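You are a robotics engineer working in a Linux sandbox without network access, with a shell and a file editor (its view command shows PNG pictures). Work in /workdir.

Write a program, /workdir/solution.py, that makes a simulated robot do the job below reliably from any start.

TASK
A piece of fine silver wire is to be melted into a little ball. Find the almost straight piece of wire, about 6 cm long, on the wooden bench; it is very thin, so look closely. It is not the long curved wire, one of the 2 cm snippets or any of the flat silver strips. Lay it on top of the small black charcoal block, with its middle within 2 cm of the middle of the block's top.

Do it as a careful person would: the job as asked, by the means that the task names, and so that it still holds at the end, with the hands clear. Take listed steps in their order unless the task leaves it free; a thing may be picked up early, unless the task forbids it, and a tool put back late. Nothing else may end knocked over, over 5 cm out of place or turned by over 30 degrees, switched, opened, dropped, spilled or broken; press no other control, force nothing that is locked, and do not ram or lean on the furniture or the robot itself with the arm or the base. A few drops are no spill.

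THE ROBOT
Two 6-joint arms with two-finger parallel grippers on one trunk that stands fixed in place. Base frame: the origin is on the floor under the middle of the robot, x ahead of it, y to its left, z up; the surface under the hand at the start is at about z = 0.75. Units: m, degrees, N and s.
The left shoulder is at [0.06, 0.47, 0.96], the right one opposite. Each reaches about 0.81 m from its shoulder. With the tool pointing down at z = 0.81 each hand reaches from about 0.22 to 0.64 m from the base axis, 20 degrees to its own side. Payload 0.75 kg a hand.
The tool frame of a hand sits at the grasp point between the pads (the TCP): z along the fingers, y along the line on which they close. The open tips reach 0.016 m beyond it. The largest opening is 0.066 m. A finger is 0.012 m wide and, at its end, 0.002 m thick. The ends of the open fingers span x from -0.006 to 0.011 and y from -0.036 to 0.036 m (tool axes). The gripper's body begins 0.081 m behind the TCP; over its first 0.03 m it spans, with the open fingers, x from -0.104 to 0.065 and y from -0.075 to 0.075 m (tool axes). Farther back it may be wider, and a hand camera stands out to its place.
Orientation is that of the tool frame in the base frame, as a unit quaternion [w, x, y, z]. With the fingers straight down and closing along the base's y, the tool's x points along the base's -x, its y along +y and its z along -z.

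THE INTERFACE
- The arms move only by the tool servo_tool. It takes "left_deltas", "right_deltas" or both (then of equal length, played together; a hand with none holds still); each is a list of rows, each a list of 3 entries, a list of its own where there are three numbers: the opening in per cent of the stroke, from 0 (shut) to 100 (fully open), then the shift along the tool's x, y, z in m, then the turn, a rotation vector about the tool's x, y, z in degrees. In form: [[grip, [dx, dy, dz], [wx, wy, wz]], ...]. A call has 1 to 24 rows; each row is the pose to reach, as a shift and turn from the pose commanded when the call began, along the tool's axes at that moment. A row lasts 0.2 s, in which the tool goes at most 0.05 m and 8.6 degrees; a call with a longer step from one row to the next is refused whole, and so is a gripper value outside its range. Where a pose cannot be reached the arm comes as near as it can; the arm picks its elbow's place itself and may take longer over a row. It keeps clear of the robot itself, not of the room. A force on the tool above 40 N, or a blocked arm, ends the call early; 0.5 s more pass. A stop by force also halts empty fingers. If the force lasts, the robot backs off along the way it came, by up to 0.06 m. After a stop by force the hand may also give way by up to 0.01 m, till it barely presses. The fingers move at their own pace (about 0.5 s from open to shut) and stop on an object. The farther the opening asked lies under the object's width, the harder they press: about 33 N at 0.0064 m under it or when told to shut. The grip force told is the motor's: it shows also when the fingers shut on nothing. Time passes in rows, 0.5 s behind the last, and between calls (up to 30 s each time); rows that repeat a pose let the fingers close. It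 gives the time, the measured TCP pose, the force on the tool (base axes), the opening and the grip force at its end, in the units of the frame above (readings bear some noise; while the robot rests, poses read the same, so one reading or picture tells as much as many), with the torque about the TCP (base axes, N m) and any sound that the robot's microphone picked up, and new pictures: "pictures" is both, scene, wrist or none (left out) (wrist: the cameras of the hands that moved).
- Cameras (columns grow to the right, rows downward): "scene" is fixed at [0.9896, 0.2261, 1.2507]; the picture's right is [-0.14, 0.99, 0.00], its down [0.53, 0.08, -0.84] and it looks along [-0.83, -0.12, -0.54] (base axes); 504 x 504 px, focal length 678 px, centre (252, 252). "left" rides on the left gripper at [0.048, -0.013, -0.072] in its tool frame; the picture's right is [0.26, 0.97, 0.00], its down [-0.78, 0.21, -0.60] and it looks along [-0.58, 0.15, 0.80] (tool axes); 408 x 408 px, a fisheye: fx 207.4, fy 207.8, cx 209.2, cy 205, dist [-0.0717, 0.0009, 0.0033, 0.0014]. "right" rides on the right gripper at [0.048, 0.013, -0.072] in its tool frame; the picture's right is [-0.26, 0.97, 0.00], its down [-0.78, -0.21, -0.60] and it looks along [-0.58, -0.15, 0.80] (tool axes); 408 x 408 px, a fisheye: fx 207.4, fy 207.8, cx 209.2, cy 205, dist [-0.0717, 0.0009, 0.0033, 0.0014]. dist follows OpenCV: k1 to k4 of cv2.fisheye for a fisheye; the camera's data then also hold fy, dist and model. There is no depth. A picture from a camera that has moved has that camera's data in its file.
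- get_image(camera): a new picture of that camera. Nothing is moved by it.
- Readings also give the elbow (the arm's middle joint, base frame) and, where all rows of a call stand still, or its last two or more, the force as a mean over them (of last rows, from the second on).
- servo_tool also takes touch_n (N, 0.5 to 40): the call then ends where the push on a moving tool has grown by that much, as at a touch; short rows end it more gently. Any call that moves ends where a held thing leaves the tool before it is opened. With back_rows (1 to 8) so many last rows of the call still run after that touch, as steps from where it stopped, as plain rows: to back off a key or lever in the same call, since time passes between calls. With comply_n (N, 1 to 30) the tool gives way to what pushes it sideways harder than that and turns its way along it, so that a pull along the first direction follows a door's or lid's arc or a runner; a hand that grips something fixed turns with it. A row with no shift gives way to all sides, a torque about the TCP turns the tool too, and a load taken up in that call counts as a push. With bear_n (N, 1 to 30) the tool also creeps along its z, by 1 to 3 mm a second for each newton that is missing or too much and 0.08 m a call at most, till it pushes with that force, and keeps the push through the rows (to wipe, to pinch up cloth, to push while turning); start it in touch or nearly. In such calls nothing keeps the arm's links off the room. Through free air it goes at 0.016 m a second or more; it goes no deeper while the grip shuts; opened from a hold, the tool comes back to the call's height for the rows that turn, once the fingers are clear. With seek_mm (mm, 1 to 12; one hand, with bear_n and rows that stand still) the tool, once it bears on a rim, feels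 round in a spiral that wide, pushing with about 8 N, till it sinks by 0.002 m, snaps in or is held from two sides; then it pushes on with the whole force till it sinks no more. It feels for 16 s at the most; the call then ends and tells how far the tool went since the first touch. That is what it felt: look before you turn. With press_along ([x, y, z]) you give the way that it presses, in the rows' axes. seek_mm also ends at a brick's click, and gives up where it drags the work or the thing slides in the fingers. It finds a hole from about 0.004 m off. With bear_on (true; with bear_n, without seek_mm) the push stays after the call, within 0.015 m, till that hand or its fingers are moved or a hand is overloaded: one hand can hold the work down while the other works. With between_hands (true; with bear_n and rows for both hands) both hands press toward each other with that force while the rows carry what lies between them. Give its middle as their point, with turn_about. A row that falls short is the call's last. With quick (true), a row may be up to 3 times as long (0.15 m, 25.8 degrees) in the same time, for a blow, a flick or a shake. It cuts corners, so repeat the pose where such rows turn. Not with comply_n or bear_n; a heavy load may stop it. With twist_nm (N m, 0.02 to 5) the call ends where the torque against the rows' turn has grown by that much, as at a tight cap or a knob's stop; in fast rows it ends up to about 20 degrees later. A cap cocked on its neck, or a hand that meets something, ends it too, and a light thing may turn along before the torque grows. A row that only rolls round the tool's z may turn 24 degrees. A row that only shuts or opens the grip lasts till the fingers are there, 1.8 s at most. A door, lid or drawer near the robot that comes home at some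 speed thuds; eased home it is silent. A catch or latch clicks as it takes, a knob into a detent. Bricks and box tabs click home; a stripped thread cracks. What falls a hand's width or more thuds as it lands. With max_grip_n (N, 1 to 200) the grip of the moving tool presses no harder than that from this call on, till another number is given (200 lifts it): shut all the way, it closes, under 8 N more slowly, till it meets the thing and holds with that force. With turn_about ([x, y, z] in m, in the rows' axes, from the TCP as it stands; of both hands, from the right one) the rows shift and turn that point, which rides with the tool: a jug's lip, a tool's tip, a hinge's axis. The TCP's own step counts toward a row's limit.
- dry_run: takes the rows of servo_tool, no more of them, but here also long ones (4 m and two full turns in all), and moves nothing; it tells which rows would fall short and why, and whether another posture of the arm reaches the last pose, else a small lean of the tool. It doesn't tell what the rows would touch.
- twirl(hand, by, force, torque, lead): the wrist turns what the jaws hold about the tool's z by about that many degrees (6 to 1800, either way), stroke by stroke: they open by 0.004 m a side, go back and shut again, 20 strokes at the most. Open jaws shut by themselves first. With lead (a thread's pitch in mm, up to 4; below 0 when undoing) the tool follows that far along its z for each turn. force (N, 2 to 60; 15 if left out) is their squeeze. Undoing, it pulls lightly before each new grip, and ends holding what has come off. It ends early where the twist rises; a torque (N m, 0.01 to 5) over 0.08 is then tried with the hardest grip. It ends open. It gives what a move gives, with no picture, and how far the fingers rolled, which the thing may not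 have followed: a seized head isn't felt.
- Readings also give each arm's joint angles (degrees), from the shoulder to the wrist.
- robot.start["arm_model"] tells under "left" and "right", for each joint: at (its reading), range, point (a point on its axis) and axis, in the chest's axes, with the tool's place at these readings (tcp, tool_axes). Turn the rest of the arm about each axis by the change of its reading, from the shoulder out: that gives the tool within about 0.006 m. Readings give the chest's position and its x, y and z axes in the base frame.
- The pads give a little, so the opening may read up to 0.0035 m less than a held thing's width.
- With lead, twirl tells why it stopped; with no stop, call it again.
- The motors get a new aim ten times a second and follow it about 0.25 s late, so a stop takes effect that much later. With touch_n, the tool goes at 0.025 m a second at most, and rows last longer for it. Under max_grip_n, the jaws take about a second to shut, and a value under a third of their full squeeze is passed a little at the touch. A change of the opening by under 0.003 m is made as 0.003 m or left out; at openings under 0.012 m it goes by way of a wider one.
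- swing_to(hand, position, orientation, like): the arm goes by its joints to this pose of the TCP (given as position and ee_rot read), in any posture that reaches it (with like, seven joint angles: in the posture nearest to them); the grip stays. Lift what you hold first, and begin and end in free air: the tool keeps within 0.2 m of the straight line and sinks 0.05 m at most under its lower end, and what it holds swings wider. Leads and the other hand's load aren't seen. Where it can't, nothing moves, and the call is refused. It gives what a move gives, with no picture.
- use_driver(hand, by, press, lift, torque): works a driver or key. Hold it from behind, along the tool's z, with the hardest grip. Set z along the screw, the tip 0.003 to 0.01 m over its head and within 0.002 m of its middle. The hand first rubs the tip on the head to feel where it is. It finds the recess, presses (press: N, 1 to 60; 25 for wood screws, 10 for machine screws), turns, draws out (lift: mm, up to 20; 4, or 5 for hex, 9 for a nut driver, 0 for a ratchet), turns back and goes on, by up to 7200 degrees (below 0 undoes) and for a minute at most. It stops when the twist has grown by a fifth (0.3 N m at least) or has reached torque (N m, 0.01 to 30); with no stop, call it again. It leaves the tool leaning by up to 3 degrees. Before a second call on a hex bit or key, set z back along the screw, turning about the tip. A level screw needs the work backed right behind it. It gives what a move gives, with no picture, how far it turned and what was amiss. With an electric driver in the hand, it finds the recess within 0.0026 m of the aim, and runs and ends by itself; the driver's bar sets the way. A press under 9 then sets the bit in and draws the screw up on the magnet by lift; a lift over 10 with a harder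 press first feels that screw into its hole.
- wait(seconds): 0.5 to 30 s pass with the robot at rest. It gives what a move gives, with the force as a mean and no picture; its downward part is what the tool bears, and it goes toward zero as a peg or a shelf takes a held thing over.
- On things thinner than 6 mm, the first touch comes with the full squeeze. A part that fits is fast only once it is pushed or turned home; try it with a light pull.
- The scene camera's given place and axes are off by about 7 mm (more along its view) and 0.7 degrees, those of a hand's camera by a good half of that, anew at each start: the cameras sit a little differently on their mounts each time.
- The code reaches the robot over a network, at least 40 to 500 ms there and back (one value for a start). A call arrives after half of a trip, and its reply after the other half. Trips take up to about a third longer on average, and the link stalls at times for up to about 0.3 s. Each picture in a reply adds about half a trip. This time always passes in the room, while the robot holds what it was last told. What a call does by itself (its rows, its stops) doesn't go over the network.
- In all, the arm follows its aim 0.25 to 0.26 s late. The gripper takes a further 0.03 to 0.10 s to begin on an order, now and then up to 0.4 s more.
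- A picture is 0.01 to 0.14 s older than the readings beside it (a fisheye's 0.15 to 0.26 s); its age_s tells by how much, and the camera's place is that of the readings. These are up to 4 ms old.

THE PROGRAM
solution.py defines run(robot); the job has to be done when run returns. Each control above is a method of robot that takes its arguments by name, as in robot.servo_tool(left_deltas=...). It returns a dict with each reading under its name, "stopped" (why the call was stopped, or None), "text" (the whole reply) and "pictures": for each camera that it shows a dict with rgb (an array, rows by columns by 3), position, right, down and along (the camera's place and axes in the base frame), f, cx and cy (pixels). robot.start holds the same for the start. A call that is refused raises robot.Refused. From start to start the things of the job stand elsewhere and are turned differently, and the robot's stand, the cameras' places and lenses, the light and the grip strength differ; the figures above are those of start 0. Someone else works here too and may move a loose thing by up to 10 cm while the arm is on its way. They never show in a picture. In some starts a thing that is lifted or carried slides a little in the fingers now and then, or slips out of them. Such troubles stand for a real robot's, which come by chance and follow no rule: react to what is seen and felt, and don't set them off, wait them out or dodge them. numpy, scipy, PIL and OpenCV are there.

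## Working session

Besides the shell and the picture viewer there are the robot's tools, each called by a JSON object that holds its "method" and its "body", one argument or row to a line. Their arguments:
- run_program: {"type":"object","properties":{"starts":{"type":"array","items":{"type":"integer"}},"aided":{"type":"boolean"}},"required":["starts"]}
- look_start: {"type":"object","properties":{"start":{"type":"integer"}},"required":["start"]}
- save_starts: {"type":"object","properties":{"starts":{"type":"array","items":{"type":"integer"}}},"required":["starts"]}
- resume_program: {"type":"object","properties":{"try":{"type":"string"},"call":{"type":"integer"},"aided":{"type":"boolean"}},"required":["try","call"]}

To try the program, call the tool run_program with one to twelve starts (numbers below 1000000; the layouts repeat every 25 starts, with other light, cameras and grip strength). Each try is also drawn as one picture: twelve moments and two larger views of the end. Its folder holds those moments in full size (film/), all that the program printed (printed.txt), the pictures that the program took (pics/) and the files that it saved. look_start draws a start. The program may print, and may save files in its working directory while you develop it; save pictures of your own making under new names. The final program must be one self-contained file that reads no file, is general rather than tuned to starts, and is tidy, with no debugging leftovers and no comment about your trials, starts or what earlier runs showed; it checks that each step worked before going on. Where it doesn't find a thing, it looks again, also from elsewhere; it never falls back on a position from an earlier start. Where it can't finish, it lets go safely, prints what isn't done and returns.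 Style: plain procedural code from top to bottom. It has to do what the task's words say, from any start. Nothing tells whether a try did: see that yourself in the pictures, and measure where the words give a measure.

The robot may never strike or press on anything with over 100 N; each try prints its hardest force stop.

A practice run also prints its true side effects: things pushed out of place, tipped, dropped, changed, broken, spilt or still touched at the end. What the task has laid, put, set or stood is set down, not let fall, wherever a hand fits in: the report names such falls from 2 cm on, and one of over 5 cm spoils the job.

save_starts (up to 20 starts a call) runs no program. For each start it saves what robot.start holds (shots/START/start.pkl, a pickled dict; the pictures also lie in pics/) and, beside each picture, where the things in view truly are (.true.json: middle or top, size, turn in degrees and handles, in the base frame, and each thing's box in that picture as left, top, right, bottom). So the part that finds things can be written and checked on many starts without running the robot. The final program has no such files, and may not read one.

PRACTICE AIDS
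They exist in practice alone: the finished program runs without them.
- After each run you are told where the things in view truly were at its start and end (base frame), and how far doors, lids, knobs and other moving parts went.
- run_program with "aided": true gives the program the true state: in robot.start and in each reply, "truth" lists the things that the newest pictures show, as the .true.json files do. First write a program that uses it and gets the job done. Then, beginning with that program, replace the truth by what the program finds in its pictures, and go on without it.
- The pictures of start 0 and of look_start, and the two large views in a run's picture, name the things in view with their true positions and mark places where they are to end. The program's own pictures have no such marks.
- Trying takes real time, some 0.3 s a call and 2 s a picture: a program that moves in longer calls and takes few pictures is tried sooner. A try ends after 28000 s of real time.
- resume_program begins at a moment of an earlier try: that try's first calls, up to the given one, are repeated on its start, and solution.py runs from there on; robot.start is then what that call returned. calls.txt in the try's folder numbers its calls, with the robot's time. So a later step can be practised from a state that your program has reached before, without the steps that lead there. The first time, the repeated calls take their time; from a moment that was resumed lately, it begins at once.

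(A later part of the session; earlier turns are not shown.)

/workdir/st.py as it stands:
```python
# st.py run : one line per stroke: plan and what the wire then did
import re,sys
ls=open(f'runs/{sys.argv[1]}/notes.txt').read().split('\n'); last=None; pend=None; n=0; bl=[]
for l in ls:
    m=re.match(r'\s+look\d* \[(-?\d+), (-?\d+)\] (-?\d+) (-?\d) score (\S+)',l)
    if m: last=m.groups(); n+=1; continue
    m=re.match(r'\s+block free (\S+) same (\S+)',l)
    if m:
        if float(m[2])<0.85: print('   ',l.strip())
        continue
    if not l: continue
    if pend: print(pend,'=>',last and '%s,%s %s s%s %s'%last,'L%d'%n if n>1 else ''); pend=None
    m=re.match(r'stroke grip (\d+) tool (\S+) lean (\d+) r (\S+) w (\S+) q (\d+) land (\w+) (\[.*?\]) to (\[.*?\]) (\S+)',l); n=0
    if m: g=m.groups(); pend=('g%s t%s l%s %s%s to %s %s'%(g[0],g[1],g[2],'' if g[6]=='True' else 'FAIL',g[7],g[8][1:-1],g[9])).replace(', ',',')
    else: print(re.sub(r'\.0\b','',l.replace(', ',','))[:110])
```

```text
truly, at the start (base frame, m): short silver wire middle [0.437, 0.131, 0.75], turned -90.0 degrees; charcoal block middle [0.522, 0.137, 0.76], turned 95.0 degrees; long silver offcut middle [0.38, 0.231, 0.75], turned -90.0 degrees; soldering block middle [0.409, 0.456, 0.786], turned -69.0 degrees; short silver offcut middle [0.394, 0.228, 0.75], turned -90.0 degrees; silver bezel strip middle [0.328, 0.204, 0.751], turned -90.0 degrees; brass tweezers arm middle [0.439, 0.227, 0.755], turned to -0.0 degrees (shut 0.0, open 4.0); first silver bezel strip bend middle [0.336, 0.186, 0.75], turned to 0.0 degrees (shut 0.0, open 80.0); brass tweezers middle [0.44, 0.221, 0.755], turned 46.0 degrees; second silver bezel strip bend middle [0.345, 0.17, 0.75], turned to 0.0 degrees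 (shut 0.0, open 80.0); soldering board middle [0.451, 0.465, 0.771], turned -90.0 degrees; third silver bezel strip bend middle [0.352, 0.154, 0.751], turned to 0.0 degrees (shut 0.0, open 80.0); soldering pick middle [0.434, 0.177, 0.754], turned 43.0 degrees; third hand jaw middle [0.58, 0.339, 0.826], turned to -0.0 degrees (shut 0.0, open 10.0); fourth silver bezel strip bend middle [0.358, 0.141, 0.752], turned to 0.0 degrees (shut 0.0, open 80.0); wire rack middle [0.443, 0.476, 0.757], turned -90.0 degrees
truly, at the end (base frame, m): short silver wire middle [0.523, 0.151, 0.77], turned -66.0 degrees; charcoal block middle [0.522, 0.137, 0.76], turned 95.0 degrees; silver star plate middle [0.479, 0.103, 0.75], turned -89.0 degrees; purple stone middle [0.466, 0.142, 0.752], turned -90.0 degrees; white stone middle [0.49, 0.169, 0.751], turned -90.0 degrees; silver star plate middle [0.464, 0.143, 0.75], turned -90.0 degrees; pink stone middle [0.489, 0.175, 0.752], turned -90.0 degrees; silver star plate middle [0.487, 0.176, 0.75], turned -90.0 degrees; white stone middle [0.49, 0.18, 0.751], turned -90.0 degrees; thin silver offcut middle [0.447, 0.086, 0.75], turned -90.0 degrees; third hand swivel middle [0.61, 0.271, 0.818], turned to 0.0 degrees (shut -80.0, open 80.0); soldering pick middle [0.434, 0.177, 0.754], turned 43.0 degrees; first long silver wire bend middle [0.417, 0.064, 0.75], turned to -0.0 degrees (shut 0.0, open 80.0); third hand arm middle [0.59, 0.301, 0.818], turned to 0.0 degrees (shut -25.0, open 50.0); long silver wire middle [0.403, 0.096, 0.75], turned -90.0 degrees; brass tweezers middle [0.44, 0.221, 0.755], turned 46.0 degrees
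truly, parts that move: brass tweezers arm turns from 0 (shut) to 4 (open) degrees: -0 at the start, -0 to -0 on the way, -0 at the end; first silver bezel strip bend turns from 0 (shut) to 80 (open) degrees: 0 at the start, 0 to 0 on the way, 0 at the end; second silver bezel strip bend turns from 0 (shut) to 80 (open) degrees: 0 at the start, 0 to 0 on the way, 0 at the end; third silver bezel strip bend turns from 0 (shut) to 80 (open) degrees: 0 at the start, 0 to 0 on the way, 0 at the end; third hand jaw turns from 0 (shut) to 10 (open) degrees: -0 at the start, -0 to -0 on the way, -0 at the end; fourth silver bezel strip bend turns from 0 (shut) to 80 (open) degrees: 0 at the start, 0 to 0 on the way, 0 at the end; first long silver wire bend turns from 0 (shut) to 80 (open) degrees: -0 at the start, -0 to -0 on the way, -0 at the end; torch igniter button slides from 0 (shut) to 5 (open) mm: -0 at the start, -0 to -0 on the way, -0 at the end
Done: the wire lies on the charcoal block.

start 207: the program ran to its end; ended at 303 s after 171 calls; force stops 0; side effects: none; picture: runs/067_start207/film.png
truly, at the start (base frame, m): short silver wire middle [0.337, 0.201, 0.75], turned -90.0 degrees; charcoal block middle [0.495, 0.158, 0.76], turned 25.0 degrees; brass tweezers arm middle [0.439, 0.327, 0.755], turned to -0.0 degrees (shut 0.0, open 4.0); brass tweezers middle [0.44, 0.321, 0.755], turned 46.0 degrees; short silver offcut middle [0.394, 0.328, 0.75], turned -90.0 degrees; long silver offcut middle [0.38, 0.331, 0.75], turned -90.0 degrees; steel bench block middle [0.35, -0.2, 0.76], turned -86.0 degrees; third hand jaw middle [0.58, 0.439, 0.826], turned to -0.0 degrees (shut 0.0, open 10.0); third hand arm middle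 [0.59, 0.401, 0.818], turned to 0.0 degrees (shut -25.0, open 50.0); soldering pick middle [0.434, 0.277, 0.754], turned 43.0 degrees; silver bezel strip middle [0.328, 0.304, 0.751], turned -90.0 degrees; first silver bezel strip bend middle [0.336, 0.286, 0.75], turned to 0.0 degrees (shut 0.0, open 80.0); second silver bezel strip bend middle [0.345, 0.27, 0.75], turned to 0.0 degrees (shut 0.0, open 80.0); third silver bezel strip bend middle [0.352, 0.254, 0.751], turned to 0.0 degrees (shut 0.0, open 80.0); silver star plate middle [0.487, 0.276, 0.75], turned -90.0 degrees; fourth silver bezel strip bend middle [0.358, 0.241, 0.752], turned to 0.0 degrees (shut 0.0, open 80.0)
truly, at the end (base frame, m): short silver wire middle [0.495, 0.161, 0.77], turned 7.0 degrees; charcoal block middle [0.495, 0.158, 0.76], turned 25.0 degrees; torch igniter button middle [0.585, 0.025, 0.897], slid to -0.0 (shut 0.0, open 0.005); torch gas knob middle [0.585, 0.0, 0.875], turned to 0.0 degrees (shut 0.0, open 120.0); thin silver offcut middle [0.447, 0.186, 0.75], turned -90.0 degrees; first long silver wire bend middle [0.418, 0.164, 0.75], turned to -0.0 degrees (shut 0.0, open 80.0); butane blowtorch middle [0.585, 0.041, 0.821], turned -90.0 degrees; red stone middle [0.475, 0.214, 0.752], turned -60.0 degrees; silver star plate middle [0.47, 0.215, 0.75], turned -90.0 degrees; long silver wire middle [0.403, 0.196, 0.75], turned -90.0 degrees; opal stone middle [0.468, 0.237, 0.751], turned -90.0 degrees; purple stone middle [0.466, 0.242, 0.752], turned -90.0 degrees; silver star plate middle [0.464, 0.243, 0.75], turned -90.0 degrees; opal stone middle [0.468, 0.248, 0.751], turned -90.0 degrees; green stone middle [0.467, 0.251, 0.751], turned -90.0 degrees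; soldering pick middle [0.434, 0.277, 0.754], turned 43.0 degrees
truly, parts that move: brass tweezers arm turns from 0 (shut) to 4 (open) degrees: -0 at the start, -0 to -0 on the way, -0 at the end; third hand jaw turns from 0 (shut) to 10 (open) degrees: -0 at the start, -0 to -0 on the way, -0 at the end; third hand arm turns from -25 (shut) to 50 (open) degrees: 0 at the start, 0 to 0 on the way, 0 at the end; first silver bezel strip bend turns from 0 (shut) to 80 (open) degrees: 0 at the start, 0 to 0 on the way, 0 at the end; second silver bezel strip bend turns from 0 (shut) to 80 (open) degrees: 0 at the start, 0 to 0 on the way, 0 at the end; third silver bezel strip bend turns from 0 (shut) to 80 (open) degrees: 0 at the start, 0 to 0 on the way, 0 at the end; fourth silver bezel strip bend turns from 0 (shut) to 80 (open) degrees: 0 at the start, 0 to 0 on the way, 0 at the end; torch igniter button slides from 0 (shut) to 5 (open) mm: -0 at the start, -0 to -0 on the way, -0 at the end
Done: the wire lies on the charcoal block.

start 208: the program ran to its end; ended at 556 s after 256 calls; force stops 0; side effects: none; picture: runs/067_start208/film.png
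truly, at the start (base frame, m): short silver wire middle [0.518, 0.154, 0.75], turned -90.0 degrees; charcoal block middle [0.606, 0.094, 0.76], turned -169.0 degrees; third hand jaw middle [0.58, 0.339, 0.826], turned to -0.0 degrees (shut 0.0, open 10.0); third hand arm middle [0.59, 0.301, 0.818], turned to 0.0 degrees (shut -25.0, open 50.0); third hand swivel middle [0.61, 0.271, 0.818], turned to 0.0 degrees (shut -80.0, open 80.0); soldering block middle [0.409, 0.456, 0.786], turned -69.0 degrees; soldering board middle [0.451, 0.465, 0.771], turned -90.0 degrees; brass tweezers arm middle [0.439, 0.227, 0.755], turned to -0.0 degrees (shut 0.0, open 4.0); torch igniter button middle [0.585, -0.075, 0.897], slid to -0.0 (shut 0.0, open 0.005); wire rack middle [0.443, 0.476, 0.757], turned -90.0 degrees; third long silver wire bend middle [0.394, 0.0, 0.75], turned to -0.0 degrees (shut 0.0, open 80.0); brass tweezers middle [0.44, 0.221, 0.755], turned 46.0 degrees; short silver offcut middle [0.394, 0.228, 0.75], turned -90.0 degrees; third hand stand middle [0.611, 0.272, 0.781], turned -90.0 degrees; torch gas knob middle [0.585, -0.1, 0.875], turned to 0.0 degrees (shut 0.0, open 120.0); long silver offcut middle [0.38, 0.231, 0.75], turned -90.0 degrees
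truly, at the end (base frame, m): short silver wire middle [0.612, 0.094, 0.77], turned 20.0 degrees; charcoal block middle [0.606, 0.094, 0.76], turned -169.0 degrees; lilac case lid middle [0.729, 0.096, 0.822], turned to -0.0 degrees (shut 0.0, open 105.0); third hand swivel middle [0.61, 0.271, 0.818], turned to 0.0 degrees (shut -80.0, open 80.0); torch igniter button middle [0.585, -0.075, 0.897], slid to -0.0 (shut 0.0, open 0.005); lilac case middle [0.729, 0.096, 0.784], turned -90.0 degrees; steel heat shield middle [0.712, 0.245, 0.785], turned -90.0 degrees; third hand arm middle [0.59, 0.301, 0.818], turned to 0.0 degrees (shut -25.0, open 50.0); butane blowtorch middle [0.585, -0.059, 0.821], turned -90.0 degrees; third hand stand middle [0.611, 0.272, 0.781], turned -90.0 degrees; third hand jaw middle [0.58, 0.339, 0.826], turned to -0.0 degrees (shut 0.0, open 10.0); silver star plate middle [0.487, 0.176, 0.75], turned -90.0 degrees; silver star plate middle [0.47, 0.115, 0.75], turned -90.0 degrees; silver star plate middle [0.464, 0.143, 0.75], turned -90.0 degrees; soldering pick middle [0.434, 0.177, 0.754], turned 43.0 degrees; steel bench block middle [0.35, -0.3, 0.76], turned -86.0 degrees
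truly, parts that move: third hand jaw turns from 0 (shut) to 10 (open) degrees: -0 at the start, -0 to -0 on the way, -0 at the end; third hand arm turns from -25 (shut) to 50 (open) degrees: 0 at the start, 0 to 0 on the way, 0 at the end; third hand swivel turns from -80 (shut) to 80 (open) degrees: 0 at the start, 0 to 0 on the way, 0 at the end; brass tweezers arm turns from 0 (shut) to 4 (open) degrees: -0 at the start, -0 to -0 on the way, -0 at the end; torch igniter button slides from 0 (shut) to 5 (open) mm: -0 at the start, -0 to -0 on the way, -0 at the end; third long silver wire bend turns from 0 (shut) to 80 (open) degrees: -0 at the start, -0 to -0 on the way, -0 at the end; torch gas knob turns from 0 (shut) to 120 (open) degrees: 0 at the start, 0 to 0 on the way, 0 at the end; fourth silver bezel strip bend turns from 0 (shut) to 80 (open) degrees: 0 at the start, 0 to 0 on the way, 0 at the end
Done: the wire lies on the charcoal block.

start 209: the program ran to its end; ended at 716 s after 415 calls; force stops 0; side effects: none; picture: runs/067_start209/film.png
truly, at the start (base frame, m): short silver wire middle [0.52, 0.036, 0.75], turned -90.0 degrees; charcoal block middle [0.595, 0.082, 0.76], turned -176.0 degrees; torch gas knob middle [0.585, -0.05, 0.875], turned to 0.0 degrees (shut 0.0, open 120.0); torch igniter button middle [0.585, -0.025, 0.897], slid to -0.0 (shut 0.0, open 0.005); steel bench block middle [0.35, -0.25, 0.76], turned -86.0 degrees; blackened silver ring middle [0.51, -0.162, 0.757], turned -90.0 degrees; narrow silver ring middle [0.515, -0.13, 0.756], turned -90.0 degrees; silver sheet middle [0.514, -0.22, 0.754], turned -84.0 degrees; felt tray middle [0.54, -0.18, 0.756], turned -90.0 degrees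; wide silver ring middle [0.56, -0.13, 0.76], turned -90.0 degrees; silver ingot middle [0.56, -0.18, 0.76], turned -10.0 degrees; butane blowtorch middle [0.585, -0.009, 0.821], turned -90.0 degrees; fourth silver bezel strip bend middle [0.358, 0.191, 0.752], turned to 0.0 degrees (shut 0.0, open 80.0); silver disc middle [0.563, -0.225, 0.755], turned -90.0 degrees; third silver bezel strip bend middle [0.352, 0.204, 0.751], turned to 0.0 degrees (shut 0.0, open 80.0); soldering pick middle [0.434, 0.227, 0.754], turned 43.0 degrees
truly, at the end (base frame, m): short silver wire middle [0.56, 0.031, 0.769], turned -133.0 degrees; charcoal block middle [0.553, 0.039, 0.76], turned 178.0 degrees; torch igniter button middle [0.591, -0.019, 0.897], slid to -0.0 (shut 0.0, open 0.005); torch gas knob middle [0.582, -0.042, 0.875], turned to 0.0 degrees (shut 0.0, open 120.0); butane blowtorch middle [0.596, -0.004, 0.821], turned -110.0 degrees; wide silver ring middle [0.56, -0.13, 0.76], turned -90.0 degrees; narrow silver ring middle [0.515, -0.13, 0.756], turned -90.0 degrees; second long silver wire bend middle [0.415, 0.079, 0.75], turned to -0.0 degrees (shut 0.0, open 80.0); third long silver wire bend middle [0.394, 0.05, 0.75], turned to -0.0 degrees (shut 0.0, open 80.0); blackened silver ring middle [0.51, -0.162, 0.757], turned -90.0 degrees; thin silver offcut middle [0.447, 0.136, 0.75], turned -90.0 degrees; silver ingot middle [0.56, -0.18, 0.76], turned -10.0 degrees; silver star plate middle [0.47, 0.165, 0.75], turned -90.0 degrees; felt tray middle [0.54, -0.18, 0.756], turned -90.0 degrees; lilac case lid middle [0.728, 0.147, 0.822], turned to -0.0 degrees (shut 0.0, open 105.0); silver star plate middle [0.464, 0.194, 0.75], turned -90.0 degrees
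truly, parts that move: torch gas knob turns from 0 (shut) to 120 (open) degrees: 0 at the start, 0 to 0 on the way, 0 at the end; torch igniter button slides from 0 (shut) to 5 (open) mm: -0 at the start, -0 to -0 on the way, -0 at the end; fourth silver bezel strip bend turns from 0 (shut) to 80 (open) degrees: 0 at the start, 0 to 0 on the way, 0 at the end; third silver bezel strip bend turns from 0 (shut) to 80 (open) degrees: 0 at the start, 0 to 0 on the way, 0 at the end; second silver bezel strip bend turns from 0 (shut) to 80 (open) degrees: 0 at the start, 0 to 0 on the way, 0 at the end; first silver bezel strip bend turns from 0 (shut) to 80 (open) degrees: 0 at the start, 0 to 0 on the way, 0 at the end; brass tweezers arm turns from 0 (shut) to 4 (open) degrees: -0 at the start, -0 to -0 on the way, -0 at the end; third hand jaw turns from 0 (shut) to 10 (open) degrees: -0 at the start, -0 to -0 on the way, -0 at the end
Done: the wire lies on the charcoal block.

start 210: the program ran to its end; ended at 629 s after 353 calls; force stops 0; side effects: none; picture: runs/067_start210/film.png
truly, at the start (base frame, m): short silver wire middle [0.404, 0.121, 0.75], turned -90.0 degrees; charcoal block middle [0.537, 0.136, 0.76], turned -84.0 degrees; long silver offcut middle [0.38, 0.281, 0.75], turned -90.0 degrees; torch igniter button middle [0.585, -0.025, 0.897], slid to -0.0 (shut 0.0, open 0.005); short silver offcut middle [0.394, 0.278, 0.75], turned -90.0 degrees; silver bezel strip middle [0.328, 0.254, 0.751], turned -90.0 degrees; brass tweezers middle [0.44, 0.271, 0.755], turned 46.0 degrees; brass tweezers arm middle [0.439, 0.277, 0.755], turned to -0.0 degrees (shut 0.0, open 4.0); torch gas knob middle [0.585, -0.05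, 0.875], turned to 0.0 degrees (shut 0.0, open 120.0); first silver bezel strip bend middle [0.336, 0.236, 0.75], turned to 0.0 degrees (shut 0.0, open 80.0); second silver bezel strip bend middle [0.345, 0.22, 0.75], turned to 0.0 degrees (shut 0.0, open 80.0); soldering pick middle [0.434, 0.227, 0.754], turned 43.0 degrees; third silver bezel strip bend middle [0.352, 0.204, 0.751], turned to 0.0 degrees (shut 0.0, open 80.0); fourth silver bezel strip bend middle [0.358, 0.191, 0.752], turned to 0.0 degrees (shut 0.0, open 80.0); silver star plate middle [0.487, 0.226, 0.75], turned -90.0 degrees; silver star plate middle [0.464, 0.193, 0.75], turned -90.0 degrees
truly, at the end (base frame, m): short silver wire middle [0.535, 0.133, 0.77], turned -62.0 degrees; charcoal block middle [0.537, 0.136, 0.76], turned -84.0 degrees; torch igniter button middle [0.585, -0.025, 0.897], slid to -0.0 (shut 0.0, open 0.005); butane blowtorch middle [0.585, -0.009, 0.821], turned -90.0 degrees; red stone middle [0.475, 0.164, 0.752], turned -60.0 degrees; silver star plate middle [0.47, 0.165, 0.75], turned -90.0 degrees; opal stone middle [0.468, 0.187, 0.751], turned -90.0 degrees; thin silver offcut middle [0.447, 0.136, 0.75], turned -90.0 degrees; purple stone middle [0.466, 0.192, 0.752], turned -90.0 degrees; opal stone middle [0.468, 0.198, 0.751], turned -90.0 degrees; silver star plate middle [0.464, 0.193, 0.75], turned -90.0 degrees; green stone middle [0.467, 0.201, 0.751], turned -90.0 degrees; lilac case lid middle [0.728, 0.146, 0.822], turned to -0.0 degrees (shut 0.0, open 105.0); silver star plate middle [0.487, 0.226, 0.75], turned -90.0 degrees; first long silver wire bend middle [0.422, 0.112, 0.75], turned to 0.0 degrees (shut 0.0, open 80.0); long silver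 wire middle [0.404, 0.142, 0.75], turned -84.0 degrees
truly, parts that move: torch igniter button slides from 0 (shut) to 5 (open) mm: -0 at the start, -0 to -0 on the way, -0 at the end; brass tweezers arm turns from 0 (shut) to 4 (open) degrees: -0 at the start, -0 to -0 on the way, -0 at the end; torch gas knob turns from 0 (shut) to 120 (open) degrees: 0 at the start, 0 to 0 on the way, 0 at the end; first silver bezel strip bend turns from 0 (shut) to 80 (open) degrees: 0 at the start, 0 to 0 on the way, 0 at the end; second silver bezel strip bend turns from 0 (shut) to 80 (open) degrees: 0 at the start, 0 to 0 on the way, 0 at the end; third silver bezel strip bend turns from 0 (shut) to 80 (open) degrees: 0 at the start, 0 to 0 on the way, 0 at the end; fourth silver bezel strip bend turns from 0 (shut) to 80 (open) degrees: 0 at the start, 0 to 0 on the way, 0 at the end; third hand jaw turns from 0 (shut) to 10 (open) degrees: -0 at the start, -0 to -0 on the way, -0 at the end
Done: the wire lies on the charcoal block.

start 211: the program ran to its end; ended at 568 s after 325 calls; force stops 0; side effects: wire short on the floor; picture: runs/067_start211/film.png
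truly, at the start (base frame, m): short silver wire middle [0.446, 0.06, 0.75], turned -90.0 degrees; charcoal block middle [0.578, 0.056, 0.76], turned 2.0 degrees; brass tweezers arm middle [0.439, 0.227, 0.755], turned to -0.0 degrees (shut 0.0, open 4.0); third hand jaw middle [0.58, 0.339, 0.826], turned to -0.0 degrees (shut 0.0, open 10.0); brass tweezers middle [0.44, 0.221, 0.755], turned 46.0 degrees; short silver offcut middle [0.394, 0.228, 0.75], turned -90.0 degrees; long silver offcut middle [0.38, 0.231, 0.75], turned -90.0 degrees; third hand arm middle [0.59, 0.301, 0.818], turned to 0.0 degrees (shut -25.0, open 50.0); third hand swivel middle [0.61, 0.271, 0.818], turned to 0.0 degrees (shut -80.0, open 80.0); soldering pick middle [0.434, 0.177, 0.754], turned 43.0 degrees; silver bezel strip middle [0.328, 0.204, 0.751], turned -90.0 degrees; first silver bezel strip bend middle [0.336, 0.186, 0.75], turned to 0.0 degrees (shut 0.0, open 80.0); soldering block middle [0.408, 0.456, 0.786], turned -69.0 degrees; silver star plate middle [0.486, 0.176, 0.75], turned -90.0 degrees; second silver bezel strip bend middle [0.345, 0.17, 0.75], turned to 0.0 degrees (shut 0.0, open 80.0); third silver bezel strip bend middle [0.352, 0.154, 0.751], turned to 0.0 degrees (shut 0.0, open 80.0)
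truly, at the end (base frame, m): charcoal block middle [0.578, 0.056, 0.76], turned 2.0 degrees; long silver offcut middle [0.38, 0.231, 0.75], turned -90.0 degrees; short silver offcut middle [0.394, 0.228, 0.75], turned -90.0 degrees; silver bezel strip middle [0.328, 0.204, 0.751], turned -90.0 degrees; brass tweezers arm middle [0.439, 0.227, 0.755], turned to -0.0 degrees (shut 0.0, open 4.0); brass tweezers middle [0.44, 0.221, 0.755], turned 46.0 degrees; first silver bezel strip bend middle [0.336, 0.186, 0.75], turned to 0.0 degrees (shut 0.0, open 80.0); second silver bezel strip bend middle [0.345, 0.17, 0.75], turned to 0.0 degrees (shut 0.0, open 80.0); soldering block middle [0.408, 0.456, 0.786], turned -69.0 degrees; soldering pick middle [0.434, 0.177, 0.754], turned 43.0 degrees; third silver bezel strip bend middle [0.352, 0.154, 0.751], turned to 0.0 degrees (shut 0.0, open 80.0); fourth silver bezel strip bend middle [0.358, 0.141, 0.752], turned to 0.0 degrees (shut 0.0, open 80.0); third hand jaw middle [0.58, 0.339, 0.826], turned to -0.0 degrees (shut 0.0, open 10.0); third hand arm middle [0.59, 0.301, 0.818], turned to 0.0 degrees (shut -25.0, open 50.0); silver star plate middle [0.486, 0.176, 0.75], turned -90.0 degrees; soldering board middle [0.451, 0.465, 0.771], turned -90.0 degrees
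truly, parts that move: brass tweezers arm turns from 0 (shut) to 4 (open) degrees: -0 at the start, -0 to -0 on the way, -0 at the end; third hand jaw turns from 0 (shut) to 10 (open) degrees: -0 at the start, -0 to -0 on the way, -0 at the end; third hand arm turns from -25 (shut) to 50 (open) degrees: 0 at the start, 0 to 0 on the way, 0 at the end; third hand swivel turns from -80 (shut) to 80 (open) degrees: 0 at the start, 0 to 0 on the way, 0 at the end; first silver bezel strip bend turns from 0 (shut) to 80 (open) degrees: 0 at the start, 0 to 0 on the way, 0 at the end; second silver bezel strip bend turns from 0 (shut) to 80 (open) degrees: 0 at the start, 0 to 0 on the way, 0 at the end; third silver bezel strip bend turns from 0 (shut) to 80 (open) degrees: 0 at the start, 0 to 0 on the way, 0 at the end; torch igniter button slides from 0 (shut) to 5 (open) mm: -0 at the start, -0 to -0 on the way, -0 at the end
Not done: the wire is not seen to lie on the block; the short wire and the block were not both found on the bench
```

```bash
cd /workdir; cp -r src src_bak067; wc -l src/*; python3 st.py 067_start211; cat runs/067_start211/printed.txt | tail -30
```

```text
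   215 src/arm.py
   160 src/cam.py
    61 src/dev.py
    36 src/exp_cage.py
    27 src/exp_fast.py
    33 src/exp_grip.py
    40 src/exp_level.py
    33 src/exp_pinch.py
    51 src/exp_pinch2.py
    20 src/exp_res.py
    43 src/exp_shuf.py
    12 src/exp_shut.py
    20 src/exp_span.py
    25 src/exp_tilt.py
   262 src/find.py
    60 src/head.py
   591 src/job.py
   163 src/plan.py
    30 src/tail.py
  1882 total
tips [ 1.7 -0.3 18.7] 0
survey 8 block [595,56,750] 0 0.62 torch 18 [[605,-81]] [612,-29] edge 257
guesses 0.95[456,60] 0.42[333,163] 0.42[501,172] 0.42[309,-68]
g52 t24 l1 [1,0,4] to 457,41 -81 => 455,41 -84 s1 0.83 
g52 t5 l2 [2,2,4] to 453,31 -117 => 454,35 -114 s1 0.82 
g52 t-24 l2 [1,2,4] to 433,6 -135 => 437,11 -137 s1 0.91 
g52 t-47 l3 [0,4,4] to 415,-10 -147 => 414,24 -80 s-1 0.15 L6
survey 8 block [595,56,750] 0 0.62 torch 18 [[605,-81]] [612,-29] edge 257
guesses 0.60[437,11] 0.53[309,-64] 0.44[365,286] 0.38[487,-146]
survey 8 block [595,56,750] 0 0.61 torch 30 [[607,-77]] [600,-26] edge 257
guesses 0.52[382,-136] 0.52[309,-68] 0.49[599,169] 0.48[557,45]
survey 8 block [595,56,750] 0 0.64 torch 15 [[606,-83]] [606,-31] edge 257
guesses 0.44[557,49] 0.44[462,77] 0.38[309,-68] 0.34[367,280]
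Not done: the short wire and the block were not both found on the bench
Not done: the wire is not seen to lie on the block; the short wire and the block were not both found on the bench
```

```bash
cd /workdir; cat src/head.py src/cam.py src/arm.py
```

```text
"""Lays the short silver wire on the charcoal block.

The wire is too thin to be pinched off the bench. The left hand therefore slides it under its fingertips, round
the other things, until one end stands out over the bench's near edge, takes it by that end and lays it on the block.
"""
import itertools
import re

import cv2
import numpy as np
from scipy import ndimage, sparse
from scipy.optimize import least_squares
from scipy.sparse.csgraph import dijkstra
from scipy.spatial.transform import Rotation

BENCH_Z = 0.75
WIRE_LENGTH, WIRE_BOW = 0.058, 0.0024
BLOCK = np.array([0.07, 0.034, 0.02])
UP = np.array([0.0, 0.0, 1.0])


class Stuck(Exception):
    """The job cannot go on."""


# ---------------------------------------------------------------- geometry

def turn(vector):
    return Rotation.from_rotvec(vector).as_matrix()


def rotation(matrix):
    return Rotation.from_matrix(matrix).as_rotvec()


def unit(heading):
    return np.array([np.cos(np.radians(heading)), np.sin(np.radians(heading)), 0.0])


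def bearing(vector):
    return np.degrees(np.arctan2(vector[..., 1], vector[..., 0]))


def wrap(angle, period=360):
    return (angle + period / 2) % period - period / 2


def level(point, z=BENCH_Z):
    return np.array([point[0], point[1], z])


def blur(image, sigma):
    return cv2.GaussianBlur(image, (0, 0), sigma)


def disc(radius):
    return cv2.getStructuringElement(cv2.MORPH_ELLIPSE, (2 * radius + 1, 2 * radius + 1))


MAP = np.dstack(np.meshgrid(np.arange(200, 750) / 1000, np.arange(-250, 420) / 1000, [BENCH_Z], indexing='ij'))


# ---------------------------------------------------------------- cameras

def make_view(picture):
    """A picture with its camera, its log colours (brightness, red-blue, green) and the pixels that show wood."""
    axes = Rotation.from_matrix(np.array([picture['right'], picture['down'], picture['along']], float).T).as_matrix()
    view = dict(rgb=np.asarray(picture['rgb']), at=np.array(picture['position'], float), axes=axes,
                f=np.array([picture['f'], picture.get('fy', picture['f'])]),
                c=np.array([picture['cx'], picture['cy']]) - 0.5,
                dist=np.array(picture['dist']) if picture.get('model') == 'fisheye' else None)
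    view['told'] = view['at']
    logs = np.log(blur(view['rgb'].astype(np.float32), 0.8) + 4)
    view['colour'] = np.dstack([logs.mean(2), logs[..., 0] - logs[..., 2], logs[..., 1] - logs[..., ::2].mean(2)])
    places = MAP[70:380:4, 170:490:4]
    off_centre = np.linalg.norm(project(view, places) - view['c'], axis=2)
    middle = sample(view, view['colour'], places)[off_centre < max(view['c'][1] - 5, np.percentile(off_centre, 1))]
    view['colour'] -= np.median(middle[middle[:, 0] > np.percentile(middle[:, 0], 90) - 0.7], 0)
    view['light'] = np.log(view['rgb'].astype(np.float32).mean(2) + 6)
    view['plain'] = (np.abs(view['colour']) < [0.9, 0.3, 0.1]).all(2).astype(np.float32)
    view['clear'] = np.pad(np.ones(np.array(logs.shape[:2]) - 4, np.float32), 2)
    view['wood'] = (np.abs(view['colour']) < [0.5, 0.3, 0.08]).all(2).astype(np.float32)
    return view


def project(view, points):
    local = (points - view['at']) @ view['axes']
    radius = np.hypot(local[..., 0], local[..., 1]) + 1e-9
    angle = np.arctan2(radius, local[..., 2])
    if view['dist'] is None:
        spread = np.tan(np.minimum(angle, 1.4))
    else:
        spread = angle * np.polyval(np.r_[view['dist'][::-1], 1], np.minimum(angle, 1.6) ** 2)
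    return local[..., :2] * (spread / radius)[..., None] * view['f'] + view['c']


def sample(view, image, points, mode=cv2.INTER_LINEAR):
    pixels = project(view, points).astype(np.float32)
    return cv2.remap(image, pixels[..., 0], pixels[..., 1], mode)


def pixel_size(view, points):
    """How much of the bench one pixel covers there."""
    offset = points - view['at']
    return (offset ** 2).sum(-1) / np.abs(offset[..., 2]) / view['f'][0]


def wood_grain(view):
    """The wood's grain as seen from above, and where the view shows it."""
    seen = sample(view, cv2.erode(view['wood'], disc(2)), MAP) > 0.99
    seen = (seen & (pixel_size(view, MAP) < 0.0035)).astype(np.float32)
    light = sample(view, view['colour'][..., 0], MAP)

    def smooth(image, sigma):
        return blur(image * seen, sigma) / (blur(seen, sigma) + 1e-4)

    grain = smooth(light, 1) - smooth(light, 5)
    return np.clip(grain / np.sqrt(smooth(grain ** 2, 8) + 1e-5), -2, 2) * seen, seen


def match_grain(view, reference, reach):
    """Patches of the view's grain: where they seem to be, where the reference has them, and how sharply."""
    grain, seen = wood_grain(view)
    half = 24 if reach > 8 else 16
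    wide, matches = half + reach, []
    for i in range(wide, grain.shape[0] - wide, 16):
        for j in range(wide, grain.shape[1] - wide, 16):
            box = np.s_[i - half:i + half + 1, j - half:j + half + 1]
            if seen[box].mean() < 0.6 or reference[1][box].mean() < 0.5:
                continue
            fit = cv2.matchTemplate(reference[0][i - wide:i + wide + 1, j - wide:j + wide + 1], grain[box], cv2.TM_CCORR)
            fit /= np.sqrt((grain[box] ** 2).sum() * grain[box].size * 0.8)
            a, b = np.unravel_index(fit.argmax(), fit.shape)
            if fit[a, b] < 0.3 or min(a, b) == 0 or max(a, b) == 2 * reach:
                continue
            before, after = np.array([fit[a - 1, b], fit[a, b - 1]]), np.array([fit[a + 1, b], fit[a, b + 1]])
            peak = 2 * fit[a, b] - before - after + 1e-6
            shift = np.array([a, b]) - reach + (after - before) / 2 / peak
            matches.append(np.r_[MAP[i, j], MAP[i, j, :2] + shift / 1000, np.sqrt(peak) * fit[a, b]])
    return np.array(matches)


def register(view, reference, reaches):
    """Corrects the camera's pose till its picture of the grain fits the reference; None if it does not fit."""
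    view, at, axes, change = dict(view), view['at'], view['axes'], np.zeros(6)
    for reach in reaches:
        matches = match_grain(view, reference, reach)
        if len(matches) < 8:
            return None
        local = (matches[:, :3] - view['at']) @ view['axes']
        weight = matches[:, 5:] / np.median(matches[:, 5:])

        def misses(x):
            rays, eye = local @ (turn(x[3:]) @ axes).T, at + x[:3]
            return eye[:2] + rays[:, :2] * ((BENCH_Z - eye[2]) / rays[:, 2:]) - matches[:, 3:5]

        for scale in (reach * 0.0004, reach * 0.0002, max(reach * 0.0001, 0.0005)):
            change = least_squares(lambda x: np.r_[(misses(x) * weight).ravel() / scale, x[:3] / 0.015, x[3:] / 0.08],
                                   change, loss='cauchy', x_scale=[0.01] * 3 + [0.05] * 3).x
        view['at'], view['axes'] = at + change[:3], turn(change[3:]) @ axes
    agree = np.linalg.norm(misses(change), axis=1) < 0.0015
    view['agree'] = (int(agree.sum()), len(agree))  # dev
    return view if agree.sum() >= 8 and agree.mean() > 0.5 else None


def true_up(scene, views):
    """Corrects the scene camera's tilt, which distorts the map, by fitting it together with the hand's views."""
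    grain = wood_grain(scene)
    matches = [match_grain(view, grain, 4) for view in views]

    def moved(view, change):
        return dict(view, at=view['at'] + change[:3], axes=turn(change[3:]) @ view['axes'])

    def seems(points, view, change):
        rays, eye = (points - view['at']) @ turn(change[3:]).T, view['at'] + change[:3]
        return eye[:2] + rays[:, :2] * ((BENCH_Z - eye[2]) / rays[:, 2:])

    def misses(x):
        first, *changes = x.reshape(-1, 6)
        parts = [first[:3] / 0.006, first[3:] / 0.01]
        for view, match, change in zip(views, matches, changes):
            miss = seems(match[:, :3], view, change) - seems(np.c_[match[:, 3:5], match[:, 2]], scene, first)
            scale = 0.0005 * (1 + change[2] / (view['at'][2] - BENCH_Z))
            parts += [(miss * match[:, 5:]).ravel() / np.median(match[:, 5]) / scale, (view['at'] + change[:3] - view['told']) / 0.02]
        return np.concatenate(parts)

    fit = least_squares(misses, np.zeros(6 * len(views) + 6), loss='soft_l1', x_scale=0.01).x.reshape(-1, 6)
    return [moved(view, change) for view, change in zip([scene] + views, fit)]


def find_fingertips(view):
    """The middle between the open fingers' ends, from their corners in a view that is given in tool axes."""
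    light = view['rgb'].astype(np.float32).mean(2)
    places, corners = np.array([[0, -0.033, 0], [0, 0.033, 0]]), []
    for place, edges in zip(places, ((171, 93), (116, 30.5))):
        guess = project(view, place + [0.009, 0, 0.015])
        spots = np.dstack(np.meshgrid(*[np.arange(-22, 22.1, 0.5) + middle for middle in guess]))

        def shade(offset):
            return cv2.remap(light, (spots + offset[:2]).astype(np.float32), None, cv2.INTER_LINEAR)

        score = 1
        for edge, outward in zip(edges, (90, -90)):
            along, across = unit(edge), unit(edge + outward)
            score *= np.maximum(sum(shade(along * t + across) - shade(along * t - across) for t in range(2, 14)), 0)
        corners.append(spots[np.unravel_index(score.argmax(), score.shape)])
    fit = least_squares(lambda x: (project(view, places + x) - corners).ravel(), [0.009, 0, 0.015], x_scale=0.001)
    return fit.x - [0.005, 0, 0], np.abs(fit.fun).max()


def clear_of_fingers(view, tip, axes, gap):
    """The pixels of a hand camera's picture that show neither its fingers nor its black rim."""
    clear = np.zeros(view['rgb'].shape[:2], np.float32)
    cv2.circle(clear, tuple(view['c'].round().astype(int).tolist()), 209, 1, -1)
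    for side, edges in ((-1, (163 + gap * 190, 135, 91 + gap * 200)), (1, (98 - gap * 150, 60, 28 - gap * 60))):
        corner = project(view, tip + axes @ [0.005, side * gap / 2, 0]) + [-2 * side, -5]
        wedge = [corner] + [corner + 900 * unit(edge)[:2] for edge in edges]
        cv2.fillPoly(clear, [np.round(wedge).astype(np.int32)], 0)
    clear[:2] = clear[-2:] = clear[:, :2] = clear[:, -2:] = 0
    return clear


# ---------------------------------------------------------------- the left arm

JOINTS = [0, 1, 3, 4, 5, 6]
DEAD_BAND = np.array([0.3, 2.4, 0.7, 0.5, 0.7, 0.5])
SAG = np.array([0, -0.9, 0, 0, -0.2, 0])
SHOULDER = np.eye(6)[1]
PRESS = 6
arm = {}


def read_pose(reply, hand='left'):
    w, x, y, z = reply[hand + '_ee_rot']
    return np.array(reply[hand + '_position'], float), Rotation.from_quat([x, y, z, w]).as_matrix()


def tool_axes(heading, lean=0.0, roll=0.0):
    """Fingers down, closing across the heading; a lean points them toward the heading, a roll to its left."""
    return Rotation.from_euler('ZYX', [heading, -lean, roll], degrees=True).as_matrix() @ np.diag([-1.0, 1.0, -1.0])


def forward(angles):
    """Tool position, tool axes and Jacobian (per degree) at these joint angles."""
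    model = arm['model']
    axes, origin, links = np.eye(3), np.zeros(3), []
    for joint, angle in zip(JOINTS, angles):
        axis = np.array(model['axis'][joint]) / np.linalg.norm(model['axis'][joint])
        point = np.array(model['point'][joint])
        links.append((axes @ axis, axes @ point + origin))
        bend = turn(axis * np.radians(angle - model['at'][joint]))
        origin = origin + axes @ (point - bend @ point)
        axes = axes @ bend
    tcp = axes @ np.array(model['tcp']) + origin
    jacobian = np.radians([np.r_[np.cross(axis, tcp - point), axis] for axis, point in links]).T
    return tcp + arm['chest'], axes @ Rotation.from_matrix(np.array(model['tool_axes']).T).as_matrix(), jacobian


def inverse(position, axes, angles):
    angles = np.array(angles, float)
    for _ in range(25):
        at, turned, jacobian = forward(angles)
        step = np.linalg.solve(jacobian, np.r_[position - at, rotation(axes @ turned.T)])
        angles += step * min(1, 20 / (np.abs(step).max() + 1e-9))
        if np.abs(step).max() < 1e-4:
            break
    return angles


def joints():
    return inverse(*read_pose(arm['reply']), np.array(arm['reply']['left_joint angles'])[JOINTS])


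def command_joints():
    return inverse(*arm['command'], joints())


def tip_pose():
    """Where the middle of the fingertips truly is, and the tool's true axes."""
    position, axes = read_pose(arm['reply'])
    return position + axes @ arm['tip'] + arm['shift'], arm['twist'] @ axes


def shoulder_place():
    return arm['chest'] + arm['model']['point'][1]


def wrist_place(tip, axes):
    """Where the wrist has to be for this pose of the fingertips, from the shoulder."""
    return tip - arm['shift'] - arm['twist'].T @ axes @ (arm['tip'] + [0, 0, 0.2]) - shoulder_place()


def joints_for(tip, axes):
    wrist, axes = wrist_place(tip, axes), arm['twist'].T @ axes
    wrist *= min(1, 0.602 / np.linalg.norm(wrist))
    guess = [-bearing(wrist), 30, 95, 0, 55, wrap(bearing(-axes[:, 0]) - bearing(wrist))]
    return inverse(shoulder_place() + wrist + 0.2 * axes[:, 2], axes, guess)


def play(robot, poses, **options):
    """Sends (grip, position, axes) rows, and keeps track of the pose that is commanded."""
    (position, axes), (grip, at, turned) = arm['command'], poses[0]
    spin = rotation(turned @ axes.T)
    shares = np.linspace(0, 1, int(max(np.linalg.norm(at - position) / 0.045, np.linalg.norm(spin) / 0.14)) + 2)[1:-1]
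    poses = [(grip, position + share * (at - position), turn(share * spin) @ axes) for share in shares] + poses
    for first in range(0, len(poses), 24):
        position, axes = arm['command']
        part = poses[first:first + 24]
        rows = [[grip, list(axes.T @ (at - position)), list(np.degrees(rotation(axes.T @ turned)))]
                for grip, at, turned in part]
        arm['reply'] = robot.servo_tool(left_deltas=rows, **options)
        arm['command'], arm['grip'] = part[-1][1:], part[-1][0]
        if arm['reply']['stopped']:
            arm['command'] = read_pose(arm['reply'])
            arm['holding'] &= 'left the tool' not in arm['reply']['stopped']
            return False
        short = re.search(r'out of reach.*?row (\d+)', arm['reply']['text'])
        if short and 'bear_n' in options:
            arm['command'] = part[int(short[1]) - 1][1:]
            return False
    return True


def move_joints(robot, angles, grip, step=0.03, hold=1, ahead=0, **options):
    """Moves the command to these joint angles; a first row takes it ahead by the joints' play."""
    limits = np.array(arm['model']['range'])[JOINTS].T + [[0.7], [-0.7]]
    start, angles = np.clip([command_joints() + ahead, angles], *limits)
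    (position, axes, _), (at, turned, _) = forward(start), forward(angles)
    count = int(np.ceil(max(np.linalg.norm(at - position) / step, np.linalg.norm(rotation(turned @ axes.T)) / 0.11, 1)))
    shares = np.minimum(np.arange(int(np.abs(ahead).max() < 0.5), count + hold + 1) / count, 1)
    return play(robot, [(grip,) + forward(start + (angles - start) * share)[:2] for share in shares], **options)


def steer(robot, goal, grip, **options):
    """One move to these joint angles, with each joint's sag and friction allowed for."""
    before = joints()
    way = np.sign(goal - before)
    moving = np.abs(goal - before) > [0.06, 0.12, 0.12, 0.18, 0.18, 0.36]
    command = command_joints()
    angles = np.where(moving, goal + arm['sag'] + way * DEAD_BAND / 2, command)
    ahead = moving * np.clip(angles - command - (goal - before), -DEAD_BAND, DEAD_BAND)
    free = move_joints(robot, angles, grip, ahead=ahead, **options)
    if free and 'out of reach' not in arm['reply']['text']:
        arm['sag'] = np.clip(arm['sag'] + moving * np.clip(0.75 * (goal - joints()), -1.5, 1.5), -5, 5)
    return free


def go(robot, tip, axes, grip, **options):
    return steer(robot, joints_for(tip, axes), grip, **options)


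def settle(robot, goal, grip, within=0.0012, **options):
    """Repeats the move till the fingertips are there, but not against something that holds them up."""
    (position, axes, _), sag, heights = forward(goal), arm['sag'].copy(), []
    for _ in range(6):
        free = steer(robot, goal, grip, **options)
        at, turned = read_pose(arm['reply'])
        miss = np.abs((at - position) * [1, 1, 0.6]).max()
        heights.append(at[2] - position[2])
        if not free or (len(heights) > 2 and min(heights[-3:]) > 0.002 and np.ptp(heights[-3:]) < 0.001):
            arm['sag'] = sag
            return False
        if miss < within and np.abs(rotation(turned @ axes.T)).max() < 8 * within:
            break
    return miss < 3 * within


def pressing(force):
    return dict(bear_n=force, press_along=list(arm['command'][1].T @ [0, 0, -1.0]))


def touch_down(robot, tip, axes, grip):
    """Lands the fingertips there: the last millimetres by the shoulder alone, which keeps them from drifting."""
    goal = joints_for(tip, axes)
    if not settle(robot, goal - 0.7 * SHOULDER, grip, step=0.008):
        return False
    angles = command_joints()
    angles[1] = goal[1] + arm['sag'][1] + DEAD_BAND[1] / 2 + 0.8
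    if not move_joints(robot, angles, grip, step=0.005):
        return False
    return play(robot, [(grip,) + arm['command']] * 4, **pressing(PRESS)) and tip_pose()[0][2] < BENCH_Z + 0.005


def drag_lead(way):
    """How far the command must run ahead of fingertips that slide this way: shift and turn."""
    outward = unit(bearing(tip_pose()[0] - shoulder_place()))
    sideways = np.cross([0, 0, 1], outward)
    inward = (1 - np.clip(way @ outward / 0.3, -1, 1)) / 2
    return np.r_[-0.008 * inward * outward + 0.009 * (way @ sideways) * sideways,
                 np.radians(1.3 * inward * sideways + 0.55 * (way @ sideways) * outward)]


def slide_command(robot, change, count, **options):
    position, axes = arm['command']
    tip = position + axes @ arm['tip']
    poses = []
    for share in np.r_[np.arange(1, count + 1) / count, 1]:
        turned = turn(change[3:] * share) @ axes
        poses.append((arm['grip'], tip + change[:3] * share - turned @ arm['tip'], turned))
    return play(robot, poses, **options)


def drag(robot, path):
    """Slides the pressing fingertips through the (tip, axes) poses of the path."""
    lead, last = np.zeros(6), tip_pose()
    for tip, axes in path:
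        at, turned = tip_pose()
        ahead = np.r_[(tip - last[0]) * [1, 1, 0], rotation(axes @ last[1].T)]
        behind = np.r_[(last[0] - at) * [1, 1, 0], rotation(last[1] @ turned.T)]
        way = ahead[:3] + behind[:3]
        wanted = drag_lead(way / max(np.linalg.norm(way), 0.003))
        change = ahead + 0.6 * behind + wanted - lead
        change[3:] = arm['twist'].T @ change[3:]
        count = int(np.ceil(max(np.linalg.norm(change[:3]) / 0.003, np.linalg.norm(change[3:]) / 0.04, 1)))
        if not slide_command(robot, change, count, **pressing(PRESS)):
            return False
        lead, last = wanted, (tip, axes)
    return True


def slack():
    """How the command differs from the measured pose: shift of the fingertips over the bench, and turn."""
    (position, axes), (at, turned) = arm['command'], read_pose(arm['reply'])
    return np.r_[(position + axes @ arm['tip'] - at - turned @ arm['tip']) * [1, 1, 0], rotation(axes @ turned.T)]


def lift_off(robot, rest):
    """Takes the pull off the fingertips, then raises them by the shoulder alone, so that nothing is dragged."""
    slide_command(robot, rest - slack(), 2, **pressing(3))
    arm['command'] = np.r_[arm['command'][0][:2], read_pose(arm['reply'])[0][2]], arm['command'][1]
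    free = move_joints(robot, command_joints() - 4 * SHOULDER, arm['grip'], step=0.008)
    angles, arm['sag'][1] = command_joints(), SAG[1]
    lag = joints()[1] + SAG[1] - DEAD_BAND[1] / 2 - angles[1]
    arm['command'] = arm['command'][0] + [0, 0, lag * forward(angles)[2][2, 1]], arm['command'][1]
    return free
```

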